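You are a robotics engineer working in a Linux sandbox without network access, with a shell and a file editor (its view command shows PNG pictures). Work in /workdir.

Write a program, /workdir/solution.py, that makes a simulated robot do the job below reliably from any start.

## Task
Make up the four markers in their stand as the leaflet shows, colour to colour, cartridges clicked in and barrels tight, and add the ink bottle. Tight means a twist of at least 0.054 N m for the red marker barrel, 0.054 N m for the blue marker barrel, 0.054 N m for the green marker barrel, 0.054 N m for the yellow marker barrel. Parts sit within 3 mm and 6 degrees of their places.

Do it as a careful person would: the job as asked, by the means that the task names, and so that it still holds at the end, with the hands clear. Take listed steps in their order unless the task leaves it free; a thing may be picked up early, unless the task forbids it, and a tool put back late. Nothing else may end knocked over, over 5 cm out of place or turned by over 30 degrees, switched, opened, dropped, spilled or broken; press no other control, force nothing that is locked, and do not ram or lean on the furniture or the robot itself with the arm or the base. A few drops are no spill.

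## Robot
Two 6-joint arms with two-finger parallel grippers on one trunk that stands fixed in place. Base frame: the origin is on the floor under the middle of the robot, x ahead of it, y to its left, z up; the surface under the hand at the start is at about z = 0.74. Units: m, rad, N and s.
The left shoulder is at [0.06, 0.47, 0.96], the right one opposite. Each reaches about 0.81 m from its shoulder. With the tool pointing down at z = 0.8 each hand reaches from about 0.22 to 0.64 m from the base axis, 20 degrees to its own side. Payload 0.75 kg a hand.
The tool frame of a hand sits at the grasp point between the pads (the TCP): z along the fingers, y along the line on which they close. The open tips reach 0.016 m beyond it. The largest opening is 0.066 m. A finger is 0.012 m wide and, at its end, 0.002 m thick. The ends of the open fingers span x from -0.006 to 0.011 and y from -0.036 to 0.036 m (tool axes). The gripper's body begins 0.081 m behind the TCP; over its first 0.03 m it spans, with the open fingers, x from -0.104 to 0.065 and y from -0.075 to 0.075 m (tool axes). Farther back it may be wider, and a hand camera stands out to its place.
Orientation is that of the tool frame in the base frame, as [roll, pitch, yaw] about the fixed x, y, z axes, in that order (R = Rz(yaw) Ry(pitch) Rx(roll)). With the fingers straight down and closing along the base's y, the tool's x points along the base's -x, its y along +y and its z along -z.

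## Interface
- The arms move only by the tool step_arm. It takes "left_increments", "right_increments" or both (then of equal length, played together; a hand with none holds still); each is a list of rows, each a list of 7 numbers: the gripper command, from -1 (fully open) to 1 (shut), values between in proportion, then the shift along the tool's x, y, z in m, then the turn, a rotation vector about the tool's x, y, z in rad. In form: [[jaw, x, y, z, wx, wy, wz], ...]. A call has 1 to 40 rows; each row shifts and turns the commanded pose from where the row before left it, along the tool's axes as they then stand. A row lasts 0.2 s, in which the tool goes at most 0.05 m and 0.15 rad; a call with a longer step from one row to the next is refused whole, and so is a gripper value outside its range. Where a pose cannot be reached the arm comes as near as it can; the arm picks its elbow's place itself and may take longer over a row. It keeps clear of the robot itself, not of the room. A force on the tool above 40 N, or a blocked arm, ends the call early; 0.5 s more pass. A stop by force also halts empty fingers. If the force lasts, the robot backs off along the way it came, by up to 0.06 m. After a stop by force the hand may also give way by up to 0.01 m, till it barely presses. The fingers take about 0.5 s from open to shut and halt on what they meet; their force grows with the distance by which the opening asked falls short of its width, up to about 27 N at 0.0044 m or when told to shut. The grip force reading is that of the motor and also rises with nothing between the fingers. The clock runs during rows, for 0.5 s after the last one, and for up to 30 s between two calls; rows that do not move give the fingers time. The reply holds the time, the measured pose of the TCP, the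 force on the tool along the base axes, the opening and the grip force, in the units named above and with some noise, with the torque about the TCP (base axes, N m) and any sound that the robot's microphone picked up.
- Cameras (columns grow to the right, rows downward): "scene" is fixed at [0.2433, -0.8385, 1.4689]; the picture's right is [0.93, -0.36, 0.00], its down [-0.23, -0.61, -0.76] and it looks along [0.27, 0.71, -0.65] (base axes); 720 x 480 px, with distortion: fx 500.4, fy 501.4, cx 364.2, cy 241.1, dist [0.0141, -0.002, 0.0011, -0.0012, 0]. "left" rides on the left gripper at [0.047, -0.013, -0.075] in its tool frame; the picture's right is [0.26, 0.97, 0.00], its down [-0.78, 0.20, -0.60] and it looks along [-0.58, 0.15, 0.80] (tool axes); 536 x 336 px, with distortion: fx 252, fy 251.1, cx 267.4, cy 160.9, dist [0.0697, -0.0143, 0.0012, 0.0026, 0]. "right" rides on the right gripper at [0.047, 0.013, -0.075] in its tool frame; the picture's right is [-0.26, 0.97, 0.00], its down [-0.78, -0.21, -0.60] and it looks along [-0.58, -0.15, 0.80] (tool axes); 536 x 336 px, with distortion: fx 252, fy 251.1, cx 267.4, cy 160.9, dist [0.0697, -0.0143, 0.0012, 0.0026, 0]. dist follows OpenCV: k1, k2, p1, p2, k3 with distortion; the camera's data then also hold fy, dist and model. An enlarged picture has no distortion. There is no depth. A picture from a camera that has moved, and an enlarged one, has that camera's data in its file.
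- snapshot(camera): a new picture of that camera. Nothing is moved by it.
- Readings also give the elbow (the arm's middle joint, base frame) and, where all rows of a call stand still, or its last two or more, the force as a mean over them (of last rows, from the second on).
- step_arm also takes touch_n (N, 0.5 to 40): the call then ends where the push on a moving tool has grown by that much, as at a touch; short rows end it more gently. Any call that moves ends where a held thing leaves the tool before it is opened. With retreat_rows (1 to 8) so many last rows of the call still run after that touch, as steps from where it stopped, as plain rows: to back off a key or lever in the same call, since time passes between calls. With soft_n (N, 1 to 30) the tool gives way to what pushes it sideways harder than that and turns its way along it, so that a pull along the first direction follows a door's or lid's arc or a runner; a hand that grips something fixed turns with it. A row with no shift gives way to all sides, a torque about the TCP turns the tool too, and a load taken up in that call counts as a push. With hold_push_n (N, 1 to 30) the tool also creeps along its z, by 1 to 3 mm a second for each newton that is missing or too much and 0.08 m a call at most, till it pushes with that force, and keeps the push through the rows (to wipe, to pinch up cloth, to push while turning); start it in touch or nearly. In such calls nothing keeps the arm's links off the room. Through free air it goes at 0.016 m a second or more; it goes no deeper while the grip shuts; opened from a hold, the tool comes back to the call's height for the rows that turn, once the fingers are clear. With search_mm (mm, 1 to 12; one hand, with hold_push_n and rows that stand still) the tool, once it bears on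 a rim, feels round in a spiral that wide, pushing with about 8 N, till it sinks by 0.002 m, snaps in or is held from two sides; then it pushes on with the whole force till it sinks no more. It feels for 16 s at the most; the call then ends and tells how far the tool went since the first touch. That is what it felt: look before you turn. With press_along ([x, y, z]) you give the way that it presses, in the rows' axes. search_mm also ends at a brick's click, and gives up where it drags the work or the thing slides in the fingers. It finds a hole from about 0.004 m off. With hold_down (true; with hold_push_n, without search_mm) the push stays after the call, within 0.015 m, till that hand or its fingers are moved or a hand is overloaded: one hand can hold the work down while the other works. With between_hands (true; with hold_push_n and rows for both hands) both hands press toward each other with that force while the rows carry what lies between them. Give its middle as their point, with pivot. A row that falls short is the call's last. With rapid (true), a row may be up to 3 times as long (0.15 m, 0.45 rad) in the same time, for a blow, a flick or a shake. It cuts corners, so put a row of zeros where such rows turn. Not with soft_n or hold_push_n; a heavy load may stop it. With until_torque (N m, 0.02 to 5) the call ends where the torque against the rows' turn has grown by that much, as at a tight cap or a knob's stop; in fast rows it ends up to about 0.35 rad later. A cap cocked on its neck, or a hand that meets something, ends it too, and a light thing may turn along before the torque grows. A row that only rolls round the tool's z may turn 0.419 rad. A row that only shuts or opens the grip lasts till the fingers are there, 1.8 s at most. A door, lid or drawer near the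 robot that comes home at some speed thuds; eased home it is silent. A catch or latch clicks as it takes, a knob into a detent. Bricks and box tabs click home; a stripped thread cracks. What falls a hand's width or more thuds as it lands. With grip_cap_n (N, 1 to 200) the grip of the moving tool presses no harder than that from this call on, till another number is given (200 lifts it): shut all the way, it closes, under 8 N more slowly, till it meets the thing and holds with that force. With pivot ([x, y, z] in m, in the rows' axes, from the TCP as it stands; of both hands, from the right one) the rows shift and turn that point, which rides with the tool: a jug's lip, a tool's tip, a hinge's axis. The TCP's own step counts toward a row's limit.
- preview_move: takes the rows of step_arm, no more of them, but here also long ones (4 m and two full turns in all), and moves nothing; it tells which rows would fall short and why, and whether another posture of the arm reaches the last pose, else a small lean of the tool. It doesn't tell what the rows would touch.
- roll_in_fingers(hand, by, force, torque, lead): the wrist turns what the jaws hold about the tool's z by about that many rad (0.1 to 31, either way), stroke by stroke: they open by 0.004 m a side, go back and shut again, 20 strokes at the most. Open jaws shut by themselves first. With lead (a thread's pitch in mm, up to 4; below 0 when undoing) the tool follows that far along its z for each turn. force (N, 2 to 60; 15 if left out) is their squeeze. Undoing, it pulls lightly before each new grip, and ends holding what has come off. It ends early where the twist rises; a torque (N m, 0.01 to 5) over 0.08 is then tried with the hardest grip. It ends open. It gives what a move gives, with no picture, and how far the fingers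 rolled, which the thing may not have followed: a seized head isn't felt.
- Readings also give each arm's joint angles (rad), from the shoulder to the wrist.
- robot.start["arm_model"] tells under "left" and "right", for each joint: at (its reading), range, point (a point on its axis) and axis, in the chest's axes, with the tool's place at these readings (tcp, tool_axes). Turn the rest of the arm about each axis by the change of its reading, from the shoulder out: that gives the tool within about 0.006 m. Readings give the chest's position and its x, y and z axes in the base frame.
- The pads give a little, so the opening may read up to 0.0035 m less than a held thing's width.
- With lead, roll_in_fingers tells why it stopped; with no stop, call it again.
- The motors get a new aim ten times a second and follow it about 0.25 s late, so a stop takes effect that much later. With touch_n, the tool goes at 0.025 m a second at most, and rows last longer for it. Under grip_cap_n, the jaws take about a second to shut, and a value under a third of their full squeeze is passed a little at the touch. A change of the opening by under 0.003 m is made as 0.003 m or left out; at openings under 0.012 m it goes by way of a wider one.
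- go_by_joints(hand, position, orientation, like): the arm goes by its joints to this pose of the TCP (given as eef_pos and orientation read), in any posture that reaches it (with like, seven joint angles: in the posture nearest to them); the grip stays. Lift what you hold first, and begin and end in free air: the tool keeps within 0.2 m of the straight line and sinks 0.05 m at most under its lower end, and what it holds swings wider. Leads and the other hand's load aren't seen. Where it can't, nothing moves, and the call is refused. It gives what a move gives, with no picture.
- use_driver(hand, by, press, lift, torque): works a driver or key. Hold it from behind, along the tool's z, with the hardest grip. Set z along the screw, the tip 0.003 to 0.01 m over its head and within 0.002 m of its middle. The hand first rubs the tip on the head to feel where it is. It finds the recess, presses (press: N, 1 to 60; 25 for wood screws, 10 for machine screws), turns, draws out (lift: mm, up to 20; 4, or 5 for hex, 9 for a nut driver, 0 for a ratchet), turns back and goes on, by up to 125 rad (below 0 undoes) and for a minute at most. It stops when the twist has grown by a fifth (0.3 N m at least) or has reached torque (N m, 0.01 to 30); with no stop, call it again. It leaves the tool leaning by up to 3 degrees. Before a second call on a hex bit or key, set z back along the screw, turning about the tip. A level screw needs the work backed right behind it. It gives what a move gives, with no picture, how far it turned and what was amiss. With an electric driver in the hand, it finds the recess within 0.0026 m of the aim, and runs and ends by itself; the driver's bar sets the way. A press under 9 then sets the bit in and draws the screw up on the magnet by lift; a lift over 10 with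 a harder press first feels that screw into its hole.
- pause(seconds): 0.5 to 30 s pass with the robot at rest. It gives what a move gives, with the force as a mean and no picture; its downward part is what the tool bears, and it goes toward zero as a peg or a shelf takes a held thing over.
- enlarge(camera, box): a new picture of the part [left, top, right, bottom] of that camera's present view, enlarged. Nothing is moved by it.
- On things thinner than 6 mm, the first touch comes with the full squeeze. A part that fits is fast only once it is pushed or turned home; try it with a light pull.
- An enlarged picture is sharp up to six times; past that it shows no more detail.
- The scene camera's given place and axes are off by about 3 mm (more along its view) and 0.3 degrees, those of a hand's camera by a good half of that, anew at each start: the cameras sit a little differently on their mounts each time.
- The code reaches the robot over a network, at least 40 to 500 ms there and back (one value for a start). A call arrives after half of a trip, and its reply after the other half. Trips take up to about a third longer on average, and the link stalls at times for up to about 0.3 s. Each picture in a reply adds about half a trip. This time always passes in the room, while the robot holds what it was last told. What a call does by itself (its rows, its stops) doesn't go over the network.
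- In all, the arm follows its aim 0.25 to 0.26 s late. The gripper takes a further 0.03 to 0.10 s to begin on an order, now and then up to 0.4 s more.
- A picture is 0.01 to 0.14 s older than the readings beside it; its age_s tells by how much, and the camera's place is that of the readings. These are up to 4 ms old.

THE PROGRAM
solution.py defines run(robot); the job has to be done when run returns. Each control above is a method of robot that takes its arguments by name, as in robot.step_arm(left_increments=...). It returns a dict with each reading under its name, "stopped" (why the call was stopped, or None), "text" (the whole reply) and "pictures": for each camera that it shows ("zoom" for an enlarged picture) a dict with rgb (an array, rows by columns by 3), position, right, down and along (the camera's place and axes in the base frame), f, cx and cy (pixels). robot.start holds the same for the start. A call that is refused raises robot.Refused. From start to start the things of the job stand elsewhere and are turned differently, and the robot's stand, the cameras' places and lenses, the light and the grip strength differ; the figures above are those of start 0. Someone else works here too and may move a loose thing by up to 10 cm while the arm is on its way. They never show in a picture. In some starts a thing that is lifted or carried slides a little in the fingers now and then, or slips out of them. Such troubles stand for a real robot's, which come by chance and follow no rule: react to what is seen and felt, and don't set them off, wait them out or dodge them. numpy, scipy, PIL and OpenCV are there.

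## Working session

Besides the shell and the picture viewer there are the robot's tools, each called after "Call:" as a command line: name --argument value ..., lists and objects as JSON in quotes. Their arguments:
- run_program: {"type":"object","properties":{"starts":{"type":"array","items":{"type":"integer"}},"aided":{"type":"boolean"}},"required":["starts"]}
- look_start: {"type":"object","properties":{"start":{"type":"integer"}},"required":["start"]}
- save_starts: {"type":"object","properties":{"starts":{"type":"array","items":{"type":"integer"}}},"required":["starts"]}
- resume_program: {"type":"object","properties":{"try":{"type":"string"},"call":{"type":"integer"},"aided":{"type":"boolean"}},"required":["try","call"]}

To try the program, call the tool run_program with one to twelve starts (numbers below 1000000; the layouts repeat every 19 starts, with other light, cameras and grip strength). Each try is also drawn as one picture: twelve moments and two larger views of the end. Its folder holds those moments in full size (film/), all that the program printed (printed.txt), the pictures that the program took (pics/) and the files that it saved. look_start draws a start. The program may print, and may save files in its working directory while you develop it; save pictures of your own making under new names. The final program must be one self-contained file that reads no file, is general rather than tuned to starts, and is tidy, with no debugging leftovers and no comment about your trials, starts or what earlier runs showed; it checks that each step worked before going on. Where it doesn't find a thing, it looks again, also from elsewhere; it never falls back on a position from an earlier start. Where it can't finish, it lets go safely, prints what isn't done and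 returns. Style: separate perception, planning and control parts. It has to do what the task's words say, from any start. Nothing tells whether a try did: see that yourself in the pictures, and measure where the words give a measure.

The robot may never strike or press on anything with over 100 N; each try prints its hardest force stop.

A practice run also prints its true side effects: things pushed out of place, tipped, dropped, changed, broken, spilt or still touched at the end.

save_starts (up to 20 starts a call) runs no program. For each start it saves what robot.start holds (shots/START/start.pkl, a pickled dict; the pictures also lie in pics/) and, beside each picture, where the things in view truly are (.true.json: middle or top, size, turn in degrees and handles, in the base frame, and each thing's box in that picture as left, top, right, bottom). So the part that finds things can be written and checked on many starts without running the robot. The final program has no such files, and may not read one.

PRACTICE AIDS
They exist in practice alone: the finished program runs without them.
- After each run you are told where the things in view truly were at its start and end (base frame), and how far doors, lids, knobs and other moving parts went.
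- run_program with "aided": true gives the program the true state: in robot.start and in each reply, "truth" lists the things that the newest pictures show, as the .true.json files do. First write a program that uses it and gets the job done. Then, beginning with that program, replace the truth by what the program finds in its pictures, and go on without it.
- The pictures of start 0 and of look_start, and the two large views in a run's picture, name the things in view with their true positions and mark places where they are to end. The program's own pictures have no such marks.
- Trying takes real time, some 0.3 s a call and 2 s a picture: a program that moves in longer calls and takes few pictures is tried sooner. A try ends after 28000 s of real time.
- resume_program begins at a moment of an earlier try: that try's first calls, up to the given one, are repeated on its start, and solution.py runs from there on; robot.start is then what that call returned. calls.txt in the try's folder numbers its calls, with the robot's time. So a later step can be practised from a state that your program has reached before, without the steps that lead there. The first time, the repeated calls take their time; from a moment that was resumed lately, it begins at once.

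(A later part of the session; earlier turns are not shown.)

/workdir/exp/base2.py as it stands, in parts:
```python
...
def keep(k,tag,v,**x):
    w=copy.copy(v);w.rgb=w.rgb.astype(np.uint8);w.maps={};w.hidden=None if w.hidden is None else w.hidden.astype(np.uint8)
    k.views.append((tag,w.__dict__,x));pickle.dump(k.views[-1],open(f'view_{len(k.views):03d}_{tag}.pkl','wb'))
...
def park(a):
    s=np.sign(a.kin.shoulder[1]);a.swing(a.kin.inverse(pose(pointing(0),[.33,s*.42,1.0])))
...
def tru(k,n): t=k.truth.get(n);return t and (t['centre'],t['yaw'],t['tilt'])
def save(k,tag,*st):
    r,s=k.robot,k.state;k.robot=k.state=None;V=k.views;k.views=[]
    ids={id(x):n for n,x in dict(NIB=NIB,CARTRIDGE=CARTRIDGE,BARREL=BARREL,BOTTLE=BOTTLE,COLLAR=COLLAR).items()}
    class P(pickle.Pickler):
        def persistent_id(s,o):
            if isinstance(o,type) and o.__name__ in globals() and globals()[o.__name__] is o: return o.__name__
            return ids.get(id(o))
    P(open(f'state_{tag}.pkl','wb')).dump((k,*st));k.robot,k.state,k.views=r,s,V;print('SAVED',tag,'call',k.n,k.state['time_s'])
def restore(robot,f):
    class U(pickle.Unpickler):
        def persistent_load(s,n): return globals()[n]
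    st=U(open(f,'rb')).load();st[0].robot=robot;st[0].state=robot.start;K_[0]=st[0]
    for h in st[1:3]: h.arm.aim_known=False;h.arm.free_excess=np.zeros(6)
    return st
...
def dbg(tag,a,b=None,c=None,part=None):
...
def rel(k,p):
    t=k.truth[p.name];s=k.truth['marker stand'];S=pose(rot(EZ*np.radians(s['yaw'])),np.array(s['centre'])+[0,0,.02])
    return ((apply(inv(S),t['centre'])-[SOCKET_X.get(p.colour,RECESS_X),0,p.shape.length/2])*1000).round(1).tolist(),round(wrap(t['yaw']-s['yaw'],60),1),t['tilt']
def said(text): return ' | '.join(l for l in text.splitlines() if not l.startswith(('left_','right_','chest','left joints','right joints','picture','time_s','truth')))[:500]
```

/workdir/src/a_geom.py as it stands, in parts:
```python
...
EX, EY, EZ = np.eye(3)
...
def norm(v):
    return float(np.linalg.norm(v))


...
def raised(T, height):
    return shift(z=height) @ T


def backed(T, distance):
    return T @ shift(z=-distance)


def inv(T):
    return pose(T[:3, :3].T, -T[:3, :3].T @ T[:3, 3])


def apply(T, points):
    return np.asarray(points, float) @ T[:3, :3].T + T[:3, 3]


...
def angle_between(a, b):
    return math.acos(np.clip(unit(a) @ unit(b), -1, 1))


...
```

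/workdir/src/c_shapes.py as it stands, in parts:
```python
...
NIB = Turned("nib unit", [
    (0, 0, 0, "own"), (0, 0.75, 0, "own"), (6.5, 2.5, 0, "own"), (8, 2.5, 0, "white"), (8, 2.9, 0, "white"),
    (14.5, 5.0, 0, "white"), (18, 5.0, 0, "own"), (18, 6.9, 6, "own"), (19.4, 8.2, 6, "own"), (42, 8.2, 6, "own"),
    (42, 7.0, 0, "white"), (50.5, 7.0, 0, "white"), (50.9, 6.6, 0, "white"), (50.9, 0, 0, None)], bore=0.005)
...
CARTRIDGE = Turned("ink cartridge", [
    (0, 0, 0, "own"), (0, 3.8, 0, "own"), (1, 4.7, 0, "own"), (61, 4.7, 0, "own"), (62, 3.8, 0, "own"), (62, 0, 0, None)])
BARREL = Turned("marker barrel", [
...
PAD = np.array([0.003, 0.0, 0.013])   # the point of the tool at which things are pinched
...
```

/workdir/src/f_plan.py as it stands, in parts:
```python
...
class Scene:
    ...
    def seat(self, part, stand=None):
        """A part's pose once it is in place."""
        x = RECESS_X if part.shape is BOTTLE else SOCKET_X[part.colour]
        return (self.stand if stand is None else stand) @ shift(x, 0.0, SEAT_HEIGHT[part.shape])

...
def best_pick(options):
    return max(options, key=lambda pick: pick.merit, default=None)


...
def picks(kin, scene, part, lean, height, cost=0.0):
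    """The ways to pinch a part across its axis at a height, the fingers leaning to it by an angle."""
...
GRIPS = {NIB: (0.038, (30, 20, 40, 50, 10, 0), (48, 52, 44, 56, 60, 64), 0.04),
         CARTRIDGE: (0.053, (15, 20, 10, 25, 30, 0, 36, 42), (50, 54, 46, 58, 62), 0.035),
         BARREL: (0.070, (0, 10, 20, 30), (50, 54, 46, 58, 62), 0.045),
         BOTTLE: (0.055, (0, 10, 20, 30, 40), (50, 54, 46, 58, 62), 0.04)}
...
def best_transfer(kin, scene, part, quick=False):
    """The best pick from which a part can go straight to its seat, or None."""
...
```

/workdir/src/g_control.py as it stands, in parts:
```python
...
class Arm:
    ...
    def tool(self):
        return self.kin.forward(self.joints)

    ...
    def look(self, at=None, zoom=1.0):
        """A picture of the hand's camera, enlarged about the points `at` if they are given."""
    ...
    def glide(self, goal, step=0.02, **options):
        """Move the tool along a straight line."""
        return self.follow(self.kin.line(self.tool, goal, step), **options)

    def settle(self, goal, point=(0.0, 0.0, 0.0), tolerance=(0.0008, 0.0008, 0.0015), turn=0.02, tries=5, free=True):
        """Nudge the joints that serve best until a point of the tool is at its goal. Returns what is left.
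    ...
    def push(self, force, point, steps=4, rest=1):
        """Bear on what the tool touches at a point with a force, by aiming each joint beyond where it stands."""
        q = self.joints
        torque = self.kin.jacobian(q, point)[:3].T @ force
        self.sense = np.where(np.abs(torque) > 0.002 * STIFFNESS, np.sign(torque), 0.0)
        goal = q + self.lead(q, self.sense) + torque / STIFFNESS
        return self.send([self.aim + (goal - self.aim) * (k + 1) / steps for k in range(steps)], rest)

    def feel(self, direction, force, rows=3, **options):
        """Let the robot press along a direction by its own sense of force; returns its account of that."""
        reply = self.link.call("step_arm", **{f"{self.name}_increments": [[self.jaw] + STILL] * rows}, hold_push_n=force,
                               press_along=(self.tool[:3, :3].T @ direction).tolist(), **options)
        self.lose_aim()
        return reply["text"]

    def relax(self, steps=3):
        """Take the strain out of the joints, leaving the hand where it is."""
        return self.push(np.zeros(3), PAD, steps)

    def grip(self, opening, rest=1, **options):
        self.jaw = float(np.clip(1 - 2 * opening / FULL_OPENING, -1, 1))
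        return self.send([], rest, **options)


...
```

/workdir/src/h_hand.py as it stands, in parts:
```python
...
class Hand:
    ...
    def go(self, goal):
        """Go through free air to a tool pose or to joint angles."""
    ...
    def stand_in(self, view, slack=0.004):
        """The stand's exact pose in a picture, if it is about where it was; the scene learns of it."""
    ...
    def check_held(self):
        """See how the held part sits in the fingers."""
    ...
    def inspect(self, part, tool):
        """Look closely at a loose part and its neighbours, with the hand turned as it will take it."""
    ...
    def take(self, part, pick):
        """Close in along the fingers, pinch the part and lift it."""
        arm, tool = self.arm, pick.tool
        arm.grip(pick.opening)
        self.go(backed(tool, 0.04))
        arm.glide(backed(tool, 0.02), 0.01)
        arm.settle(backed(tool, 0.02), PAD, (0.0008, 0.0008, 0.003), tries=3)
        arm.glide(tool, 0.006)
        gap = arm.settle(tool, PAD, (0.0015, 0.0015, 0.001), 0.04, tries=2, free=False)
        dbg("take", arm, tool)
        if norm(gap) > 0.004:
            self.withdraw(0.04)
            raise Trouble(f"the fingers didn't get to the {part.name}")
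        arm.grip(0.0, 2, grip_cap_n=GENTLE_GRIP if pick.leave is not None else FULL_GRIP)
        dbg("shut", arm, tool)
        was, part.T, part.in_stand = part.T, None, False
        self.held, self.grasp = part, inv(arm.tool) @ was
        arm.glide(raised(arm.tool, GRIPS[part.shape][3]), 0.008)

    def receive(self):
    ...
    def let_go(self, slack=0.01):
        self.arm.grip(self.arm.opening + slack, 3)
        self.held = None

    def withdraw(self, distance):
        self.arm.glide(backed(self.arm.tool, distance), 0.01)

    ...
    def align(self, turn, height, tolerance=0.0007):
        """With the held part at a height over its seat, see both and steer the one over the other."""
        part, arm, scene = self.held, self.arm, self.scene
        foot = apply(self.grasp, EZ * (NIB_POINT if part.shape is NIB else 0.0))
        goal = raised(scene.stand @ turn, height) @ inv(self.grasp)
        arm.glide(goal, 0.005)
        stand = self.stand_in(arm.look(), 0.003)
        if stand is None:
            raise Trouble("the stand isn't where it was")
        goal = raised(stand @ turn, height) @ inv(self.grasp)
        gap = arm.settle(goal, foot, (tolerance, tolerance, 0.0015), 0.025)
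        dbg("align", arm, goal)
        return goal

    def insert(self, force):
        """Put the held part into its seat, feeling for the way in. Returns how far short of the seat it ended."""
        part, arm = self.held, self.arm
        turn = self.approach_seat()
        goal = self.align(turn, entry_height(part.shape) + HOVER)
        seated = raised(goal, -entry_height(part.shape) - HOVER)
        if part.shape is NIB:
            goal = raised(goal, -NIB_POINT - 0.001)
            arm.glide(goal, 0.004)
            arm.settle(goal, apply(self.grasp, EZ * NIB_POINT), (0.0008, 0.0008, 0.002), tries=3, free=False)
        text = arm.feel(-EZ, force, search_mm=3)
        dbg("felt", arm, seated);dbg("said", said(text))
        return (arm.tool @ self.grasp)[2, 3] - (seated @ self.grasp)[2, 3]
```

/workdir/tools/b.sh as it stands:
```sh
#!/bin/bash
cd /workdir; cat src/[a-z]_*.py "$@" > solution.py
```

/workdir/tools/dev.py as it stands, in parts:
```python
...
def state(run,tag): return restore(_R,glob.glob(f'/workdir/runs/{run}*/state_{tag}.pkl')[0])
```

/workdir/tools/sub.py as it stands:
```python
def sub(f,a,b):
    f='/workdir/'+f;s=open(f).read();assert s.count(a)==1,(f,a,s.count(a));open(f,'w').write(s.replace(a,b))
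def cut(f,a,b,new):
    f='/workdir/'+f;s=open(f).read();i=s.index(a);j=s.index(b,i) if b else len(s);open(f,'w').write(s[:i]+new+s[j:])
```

View /workdir/v/a.png

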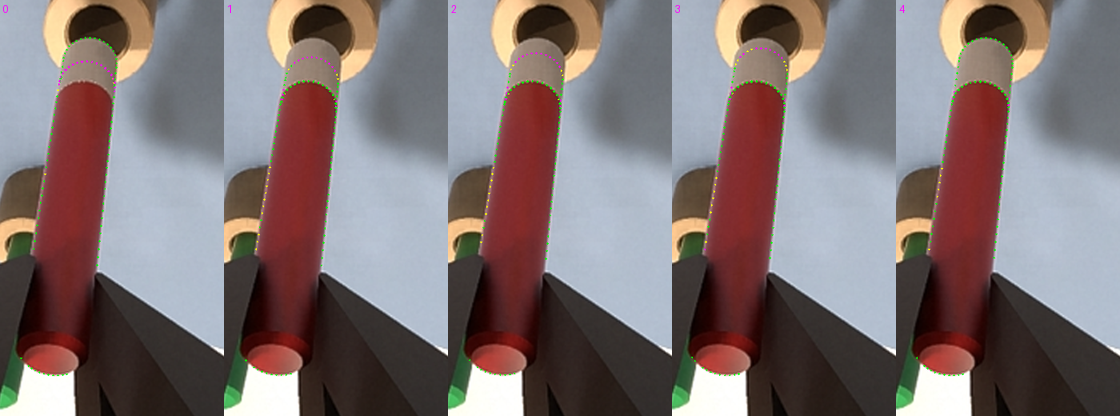

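```bash
cd /workdir; python - <<'E'
exec(open('/workdir/tools/sub.py').read())
sub('src/c_shapes.py','''    (0, 0, 0, "own"), (0, 3.8, 0, "own"), (1, 4.7, 0, "own"), (61, 4.7, 0, "own"), (62, 3.8, 0, "own"), (62, 0, 0, None)])''','''    (0, 0, 0, "white"), (0, 4.0, 0, "white"), (0.8, 4.7, 0, "white"), (12, 4.7, 0, "own"), (61, 4.7, 0, "own"),
    (62, 3.8, 0, "own"), (62, 0, 0, None)])''')
f='src/h_hand.py'
sub(f,'''        arm.glide(tool, 0.006)
        gap = arm.settle(tool, PAD, (0.0015, 0.0015, 0.001), 0.04, tries=2, free=False)
        dbg("take", arm, tool)
        if norm(gap) > 0.004:''','''        sheathed = part.shape is CARTRIDGE and part.upright
        if sheathed:   # come to it from below, so that no joint has to reverse while it is drawn out of its collar
            arm.glide(raised(tool, -0.005), 0.006)
        arm.glide(tool, 0.006)
        gap = arm.settle(tool, PAD, (0.001, 0.001, 0.004) if sheathed else (0.0015, 0.0015, 0.001), 0.04, tries=3, free=False)
        dbg("take", arm, tool)
        if norm(gap) > (0.006 if sheathed else 0.004):''')
sub(f,'(tolerance, tolerance, 0.0015), 0.025)','(tolerance, tolerance, 0.003), 0.025)')
sub(f,'(0.0008, 0.0008, 0.002), tries=3, free=False)','(0.0008, 0.0008, 0.003), tries=3, free=False)')
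sub(f,'''        arm.glide(raised(arm.tool, GRIPS[part.shape][3]), 0.008)
''','''        up = raised(arm.tool, GRIPS[part.shape][3])
        arm.glide(up, 0.006)
        dbg("lifted", arm, up)
''')
E
cat > exp/e19.py <<'E'
def done(k,H,p):
    H.let_go();H.withdraw(.05);keep(k,'out',H.arm.look());print('END',rel(k,p));p.T=H.scene.seat(p);p.in_stand=True
def run(robot):
    k,HL,HR,sc=restore(robot,'/workdir/runs/030_start10/state_nibs.pkl');L,R=HL.arm,HR.arm;QUIET.update({'meet','receive','shut','stand'})
    for c in('red','blue'):
        p=sc.parts[CARTRIDGE,c];w=best_transfer(L.kin,sc,p);print(c,w.merit,np.degrees(angle_between(w.tool[:3,2],-EZ)))
        L.grip(w.opening);HL.inspect(p,w.tool);w=best_transfer(L.kin,sc,p);HL.take(p,w);HL.check_held();save(k,'cart'+c,HL,HR,sc)
        print(HL.insert(6));keep(k,'in',L.look());print(rel(k,p))
        for F in(12,18,24): print(F,said(L.feel(-EZ,F,rows=10)));dbg('pressed',L,L.tool);L.look();print(rel(k,p),tru(k,'marker stand'))
        L.relax();done(k,HL,p)
    HL.park();save(k,'carts',HL,HR,sc)
E
tools/b.sh exp/base2.py exp/e19.py
```

```text
(no output)
```

Call:
resume_program --try "030_start10" --call 275 --aided true

```text
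start 10: the program ran to its end; ended at 703 s after 72 calls; force stops 0; side effects: none; picture: runs/031_start10/film.png
truly, at the start (base frame, m): marker stand middle [0.405, -0.015, 0.76], turned 66.0 degrees; red nib unit middle [0.401, 0.368, 0.756], turned -37.0 degrees; blue nib unit middle [0.393, 0.308, 0.756], turned -4.0 degrees; green nib unit middle [0.356, 0.247, 0.756], turned 108.0 degrees; yellow nib unit middle [0.354, 0.305, 0.756], turned 102.0 degrees; ink bottle middle [0.313, -0.446, 0.779], turned -9.0 degrees; red ink cartridge middle [0.511, 0.255, 0.779], turned -90.0 degrees; red marker barrel middle [0.442, -0.407, 0.789], turned -83.0 degrees; blue ink cartridge middle [0.512, 0.371, 0.779], turned -90.0 degrees; blue marker barrel middle [0.43, -0.318, 0.789], turned -83.0 degrees; green ink cartridge middle [0.51, 0.197, 0.779], turned -90.0 degrees; green marker barrel middle [0.346, -0.329, 0.789], turned -83.0 degrees; yellow ink cartridge middle [0.511, 0.313, 0.779], turned -90.0 degrees; yellow marker barrel middle [0.358, -0.418, 0.789], turned -83.0 degrees; parts board middle [0.456, 0.286, 0.753], turned -90.0 degrees; parts board middle [0.454, -0.385, 0.752], turned -83.0 degrees
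truly, at the end (base frame, m): marker stand middle [0.403, -0.017, 0.76], turned 66.0 degrees; red nib unit middle [0.361, -0.112, 0.775], turned 66.0 degrees; blue nib unit middle [0.382, -0.064, 0.775], turned 66.0 degrees; green nib unit middle [0.404, -0.017, 0.775], turned -174.0 degrees; yellow nib unit middle [0.425, 0.031, 0.775], turned 66.0 degrees; ink bottle middle [0.313, -0.446, 0.779], turned -9.0 degrees; red marker barrel middle [0.442, -0.407, 0.789], turned -83.0 degrees; blue ink cartridge middle [0.382, -0.064, 0.824], turned -66.0 degrees; blue marker barrel middle [0.43, -0.318, 0.789], turned -83.0 degrees; green ink cartridge middle [0.508, 0.197, 0.779], turned -91.0 degrees; green marker barrel middle [0.346, -0.329, 0.789], turned -83.0 degrees; yellow ink cartridge middle [0.509, 0.313, 0.779], turned -91.0 degrees; yellow marker barrel middle [0.358, -0.418, 0.789], turned -83.0 degrees; parts board middle [0.454, -0.385, 0.752], turned -83.0 degrees; parts board middle [0.454, 0.286, 0.753], turned -91.0 degrees
red 2.4327296919752737 25.460796529005826
  inspect 279 v1 ([-1.7, -2.0, 1.4, -2.2, 1.3, 0.0], 1.0, 73) ([0.511, 0.255, 0.779], -90.0, 0)
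  take 285 [-1.8  1.  -5.2] lag [  1. -30.  -0.   3.   2.   3.] F [0.4, 0.6, -7.1] w 0.0246
  lifted 287 [-2.6  1.2 -5.2] lag [  1. -28.  -3.  -1.   1.   3.] F [0.4, -0.2, -6.8] w 0.0081
  held 288 v2 ([-1.1, 0.3, 0.2, 0.2, -0.1, 0.0], 0.93, 87) ([0.507, 0.256, 0.81], -91.0, 1)
SAVED cartred call 288 579.5
  align 297 [ 0.3 -0.2 -0.3] lag [-3. 13. -2.  5. -1. -4.] F [-9.3, 18.2, -1.6] w 0.0081
  felt 298 [ 2.8 -4.4 -1.4] lag [ 0. 25.  8.  0.  0.  0.] F [1.4, -2.5, 12.1] w 0.0081
  said 298 the left tool went since the first touch: [0.0007, -0.002, -0.0017] 
-0.0013166463712636078
([-2.2, -2.4, 13.0], 26.0, 4)
12 
  pressed 300 [0. 0. 0.] lag [ 0. 25.  8.  0.  0.  0.] F [5.1, -7.3, 14.8] w 0.0084
([-2.7, -3.7, 13.0], 25.0, 7) ([0.403, -0.017, 0.76], 66.0, 0)
18 
  pressed 302 [0. 0. 0.] lag [ 0. 25.  8.  0.  0.  0.] F [0.3, 1.9, 18.6] w 0.0081
([-3.2, -5.0, 13.0], 24.0, 9) ([0.403, -0.017, 0.76], 66.0, 0)
24 
  pressed 304 [0. 0. 0.] lag [ 0. 25.  8.  0.  0.  0.] F [1.4, 1.6, 28.0] w 0.0084
([-3.2, -5.0, 13.0], 24.0, 9) ([0.403, -0.017, 0.76], 66.0, 0)
END ([0.1, -0.3, 13.0], 29.0, 0)
blue 2.58 19.5653120224774
  inspect 313 v5 ([-3.3, -1.8, 0.3, -1.4, 0.7, 0.0], 0.97, 70) ([0.51, 0.37, 0.779], -91.0, 0)
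  take 320 [-0.8 -0.1 -3.6] lag [  3. -28.   7.   8.   4.  -5.] F [6.5, -0.9, -7.0] w 0.0252
  lifted 322 [-0.1  0.6 -2.2] lag [  2. -25.  -4.   3.   2.   2.] F [0.6, 0.1, -7.1] w 0.0081
  held 323 v6 ([-1.3, -0.3, 0.9, -0.3, 0.1, 0.0], 0.85, 80) ([0.508, 0.371, 0.813], -91.0, 1)
SAVED cartblue call 323 647.9
  align 333 [-0.9 -0.5 -6.5] lag [ 0. 16. -5.  3.  5. -2.] F [3.7, -5.4, 2.4] w 0.0081
  felt 334 [ 1.3 -4.1 -1.1] lag [ 0. 24.  8.  0.  0.  0.] F [-2.2, 1.6, 10.7] w 0.0081
  said 334 the left tool went since the first touch: [0.0012, -0.0024, -0.002] 
-0.0010732156075744514
([-1.4, -3.0, 13.0], -16.0, 4)
12 
  pressed 336 [0. 0. 0.] lag [ 0. 24.  8.  0.  0.  0.] F [4.5, -5.9, 15.5] w 0.0081
([-2.3, -3.4, 13.0], -16.0, 5) ([0.403, -0.017, 0.76], 66.0, 0)
18 
  pressed 338 [0. 0. 0.] lag [ 0. 24.  8.  0.  0.  0.] F [4.0, -7.5, 20.1] w 0.0081
([-4.1, -4.2, 13.0], -15.0, 9) ([0.403, -0.017, 0.76], 66.0, 0)
24 
  pressed 340 [0. 0. 0.] lag [ 0. 24.  8.  0.  0.  0.] F [1.9, -2.1, 27.7] w 0.0084
([-4.1, -4.2, 13.0], -15.0, 9) ([0.403, -0.017, 0.76], 66.0, 0)
END ([0.5, 0.1, 13.0], -12.0, 0)
SAVED carts call 347 703.0
```

```bash
cd /workdir; cat > exp/e20.py <<'E'
def run(robot):
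    k,HL,HR,sc=restore(robot,'/workdir/runs/031_start10/state_carts.pkl');L,R=HL.arm,HR.arm;QUIET.update({'meet','receive','shut','stand'})
    for c in('red','blue'):
        p=sc.parts[CARTRIDGE,c];w=best_pick(picks(R.kin,sc,p,0,.054));R.grip(w.opening)
        HR.go(backed(w.tool,.05));HR.stand_in(R.look(),.006);w=best_pick(picks(R.kin,sc,p,0,.054));tool=w.tool
        R.glide(backed(tool,.02));R.settle(backed(tool,.02),PAD,(.0008,.0008,.003));R.glide(tool,.005);R.settle(tool,PAD,(.0006,.0006,.003));R.grip(0,2);dbg('grip',R,tool);T0=R.tool
        if c=='blue':
            R.glide(raised(T0,.008),.004);R.look();print('pulled',rel(k,p),rel(k,sc.parts[NIB,c]));R.glide(T0,.004)
        for F in(6,12,18,24,30):
            R.push(-EZ*F,apply(inv(R.tool)@p.T,[0,0,.054]),4,2);dbg(f'push {F}',R,T0);print(said(k.state['text']),k.state['stopped'])
        R.look();print(rel(k,p),rel(k,sc.parts[NIB,c]));R.relax();dbg('relaxed',R,T0)
        R.glide(raised(T0,.008),.004);keep(k,'pull',R.look());print('pulled',rel(k,p),rel(k,sc.parts[NIB,c]));R.glide(T0,.004)
        R.grip(.02,2);HR.withdraw(.05);R.look();print(rel(k,p))
    print(list(k.state));HR.park();save(k,'pressed',HL,HR,sc)
E
tools/b.sh exp/base2.py exp/e20.py
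```

```text
(no output)
```

Call:
resume_program --try "031_start10" --call 347 --aided true

```text
start 10: the program ran to its end; ended at 778 s after 52 calls; force stops 0; side effects: none; picture: runs/032_start10/film.png
truly, at the start (base frame, m): marker stand middle [0.405, -0.015, 0.76], turned 66.0 degrees; red nib unit middle [0.401, 0.368, 0.756], turned -37.0 degrees; blue nib unit middle [0.393, 0.308, 0.756], turned -4.0 degrees; green nib unit middle [0.356, 0.247, 0.756], turned 108.0 degrees; yellow nib unit middle [0.354, 0.305, 0.756], turned 102.0 degrees; ink bottle middle [0.313, -0.446, 0.779], turned -9.0 degrees; red ink cartridge middle [0.511, 0.255, 0.779], turned -90.0 degrees; red marker barrel middle [0.442, -0.407, 0.789], turned -83.0 degrees; blue ink cartridge middle [0.512, 0.371, 0.779], turned -90.0 degrees; blue marker barrel middle [0.43, -0.318, 0.789], turned -83.0 degrees; green ink cartridge middle [0.51, 0.197, 0.779], turned -90.0 degrees; green marker barrel middle [0.346, -0.329, 0.789], turned -83.0 degrees; yellow ink cartridge middle [0.511, 0.313, 0.779], turned -90.0 degrees; yellow marker barrel middle [0.358, -0.418, 0.789], turned -83.0 degrees; parts board middle [0.456, 0.286, 0.753], turned -90.0 degrees; parts board middle [0.454, -0.385, 0.752], turned -83.0 degrees
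truly, at the end (base frame, m): marker stand middle [0.403, -0.017, 0.76], turned 66.0 degrees; green nib unit middle [0.404, -0.017, 0.775], turned -174.0 degrees; yellow nib unit middle [0.425, 0.031, 0.775], turned 66.0 degrees; ink bottle middle [0.313, -0.446, 0.779], turned -9.0 degrees; red ink cartridge middle [0.361, -0.112, 0.823], turned -62.0 degrees; red marker barrel middle [0.442, -0.407, 0.789], turned -83.0 degrees; blue ink cartridge middle [0.382, -0.065, 0.823], turned -62.0 degrees; blue marker barrel middle [0.43, -0.318, 0.789], turned -83.0 degrees; green ink cartridge middle [0.508, 0.197, 0.779], turned -91.0 degrees; green marker barrel middle [0.346, -0.329, 0.789], turned -83.0 degrees; yellow ink cartridge middle [0.509, 0.313, 0.779], turned -91.0 degrees; yellow marker barrel middle [0.358, -0.418, 0.789], turned -83.0 degrees; parts board middle [0.454, -0.385, 0.752], turned -83.0 degrees; parts board middle [0.454, 0.286, 0.753], turned -91.0 degrees
  grip 358 [ 0.6 -0.1 -1. ] lag [ 1. 15.  8. -1. -7.  1.] F [3.0, 3.2, 6.4] w 0.0081
  push 6 359 [ 0.  -0.  -0.3] lag [-0. 30. 14. -4.  1. -1.] F [2.5, 3.8, 15.4] w 0.0081
 None
  push 12 360 [-0.1 -0.2 -0.5] lag [-1. 41. 20. -5. -0. -2.] F [0.5, 1.6, 18.8] w 0.0081
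 None
   ! heard snap
  push 18 361 [-0.4 -0.6 -1.5] lag [-2. 52. 24. -5.  4.  0.] F [2.3, 3.4, 23.7] w 0.0081
heard: snap None
  push 24 362 [-1.5 -1.7 -4.4] lag [-1. 61. 25. -8.  8.  1.] F [4.8, 8.1, 26.3] w 0.0084
 None
  push 30 363 [-2.9 -2.8 -8.4] lag [-1. 71. 29. -9. 15. -1.] F [8.5, 11.0, 28.4] w 0.0087
 None
([-3.4, 0.3, 12.0], -7.0, 3) ([0.1, -0.3, -29.4], 1.0, 3)
  relaxed 365 [-2.2 -2.2 -8.2] lag [-0.  1. -0.  1.  5. -2.] F [4.8, 6.6, 0.3] w 0.0084
pulled ([1.0, 0.1, 27.0], -7.0, 0) ([1.5, -0.8, -15.4], 1.0, 0)
([0.1, -0.3, 12.0], -8.0, 0)
  grip 382 [ 1.4  0.7 -4.8] lag [ 1.  8.  5.  1. -0. -5.] F [3.2, 3.4, 4.7] w 0.0081
pulled ([1.8, -0.4, 18.0], -8.0, 1) ([0.5, 0.1, -29.4], 0.0, 2)
  push 6 386 [ 0.1  0.1 -0.4] lag [ 0. 33. 12. -2. -0.  1.] F [-3.5, -3.9, 13.2] w 0.0081
 None
  push 12 387 [-0.  -0.2 -0.7] lag [-0. 44. 22. -6. -2. -1.] F [4.4, 5.3, 20.4] w 0.0081
 None
   ! heard snap
  push 18 388 [-0.6 -1.  -1.9] lag [-1. 59. 19. -4.  8. -4.] F [0.8, 0.8, 24.7] w 0.0081
heard: snap None
  push 24 389 [-0.9 -2.4 -5.1] lag [ 0. 67. 27. -6.  8. -0.] F [1.7, 2.9, 25.6] w 0.0084
 None
  push 30 390 [ -2.3  -3.9 -10. ] lag [-2. 79. 27. -6. 16. -3.] F [7.6, 11.4, 29.1] w 0.0084
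 None
([-2.6, -0.2, 12.0], -8.0, 3) ([-0.4, -0.3, -29.4], 0.0, 3)
  relaxed 392 [ -1.5  -2.7 -10.4] lag [-0.  0. -2.  1. 10. -4.] F [2.9, 4.4, 2.1] w 0.0084
pulled ([1.4, 0.5, 29.0], -8.0, 1) ([1.4, 0.5, -12.4], 1.0, 1)
([-0.4, -0.3, 12.0], -8.0, 0)
['stopped', 'text', 'time_s', 'left_eef_pos', 'left_orientation', 'left_force', 'left_ft_torque', 'left_gripper_width', 'left_gripper_force', 'left_joint angles', 'left_elbow', 'right_eef_pos', 'right_orientation', 'right_force', 'right_ft_torque', 'right_gripper_width', 'right_gripper_force', 'right_joint angles', 'right_elbow', "right joints allow a turn about the tool's z of", 'chest position', 'chest axes', 'truth', 'pictures']
SAVED pressed call 399 778.2
```

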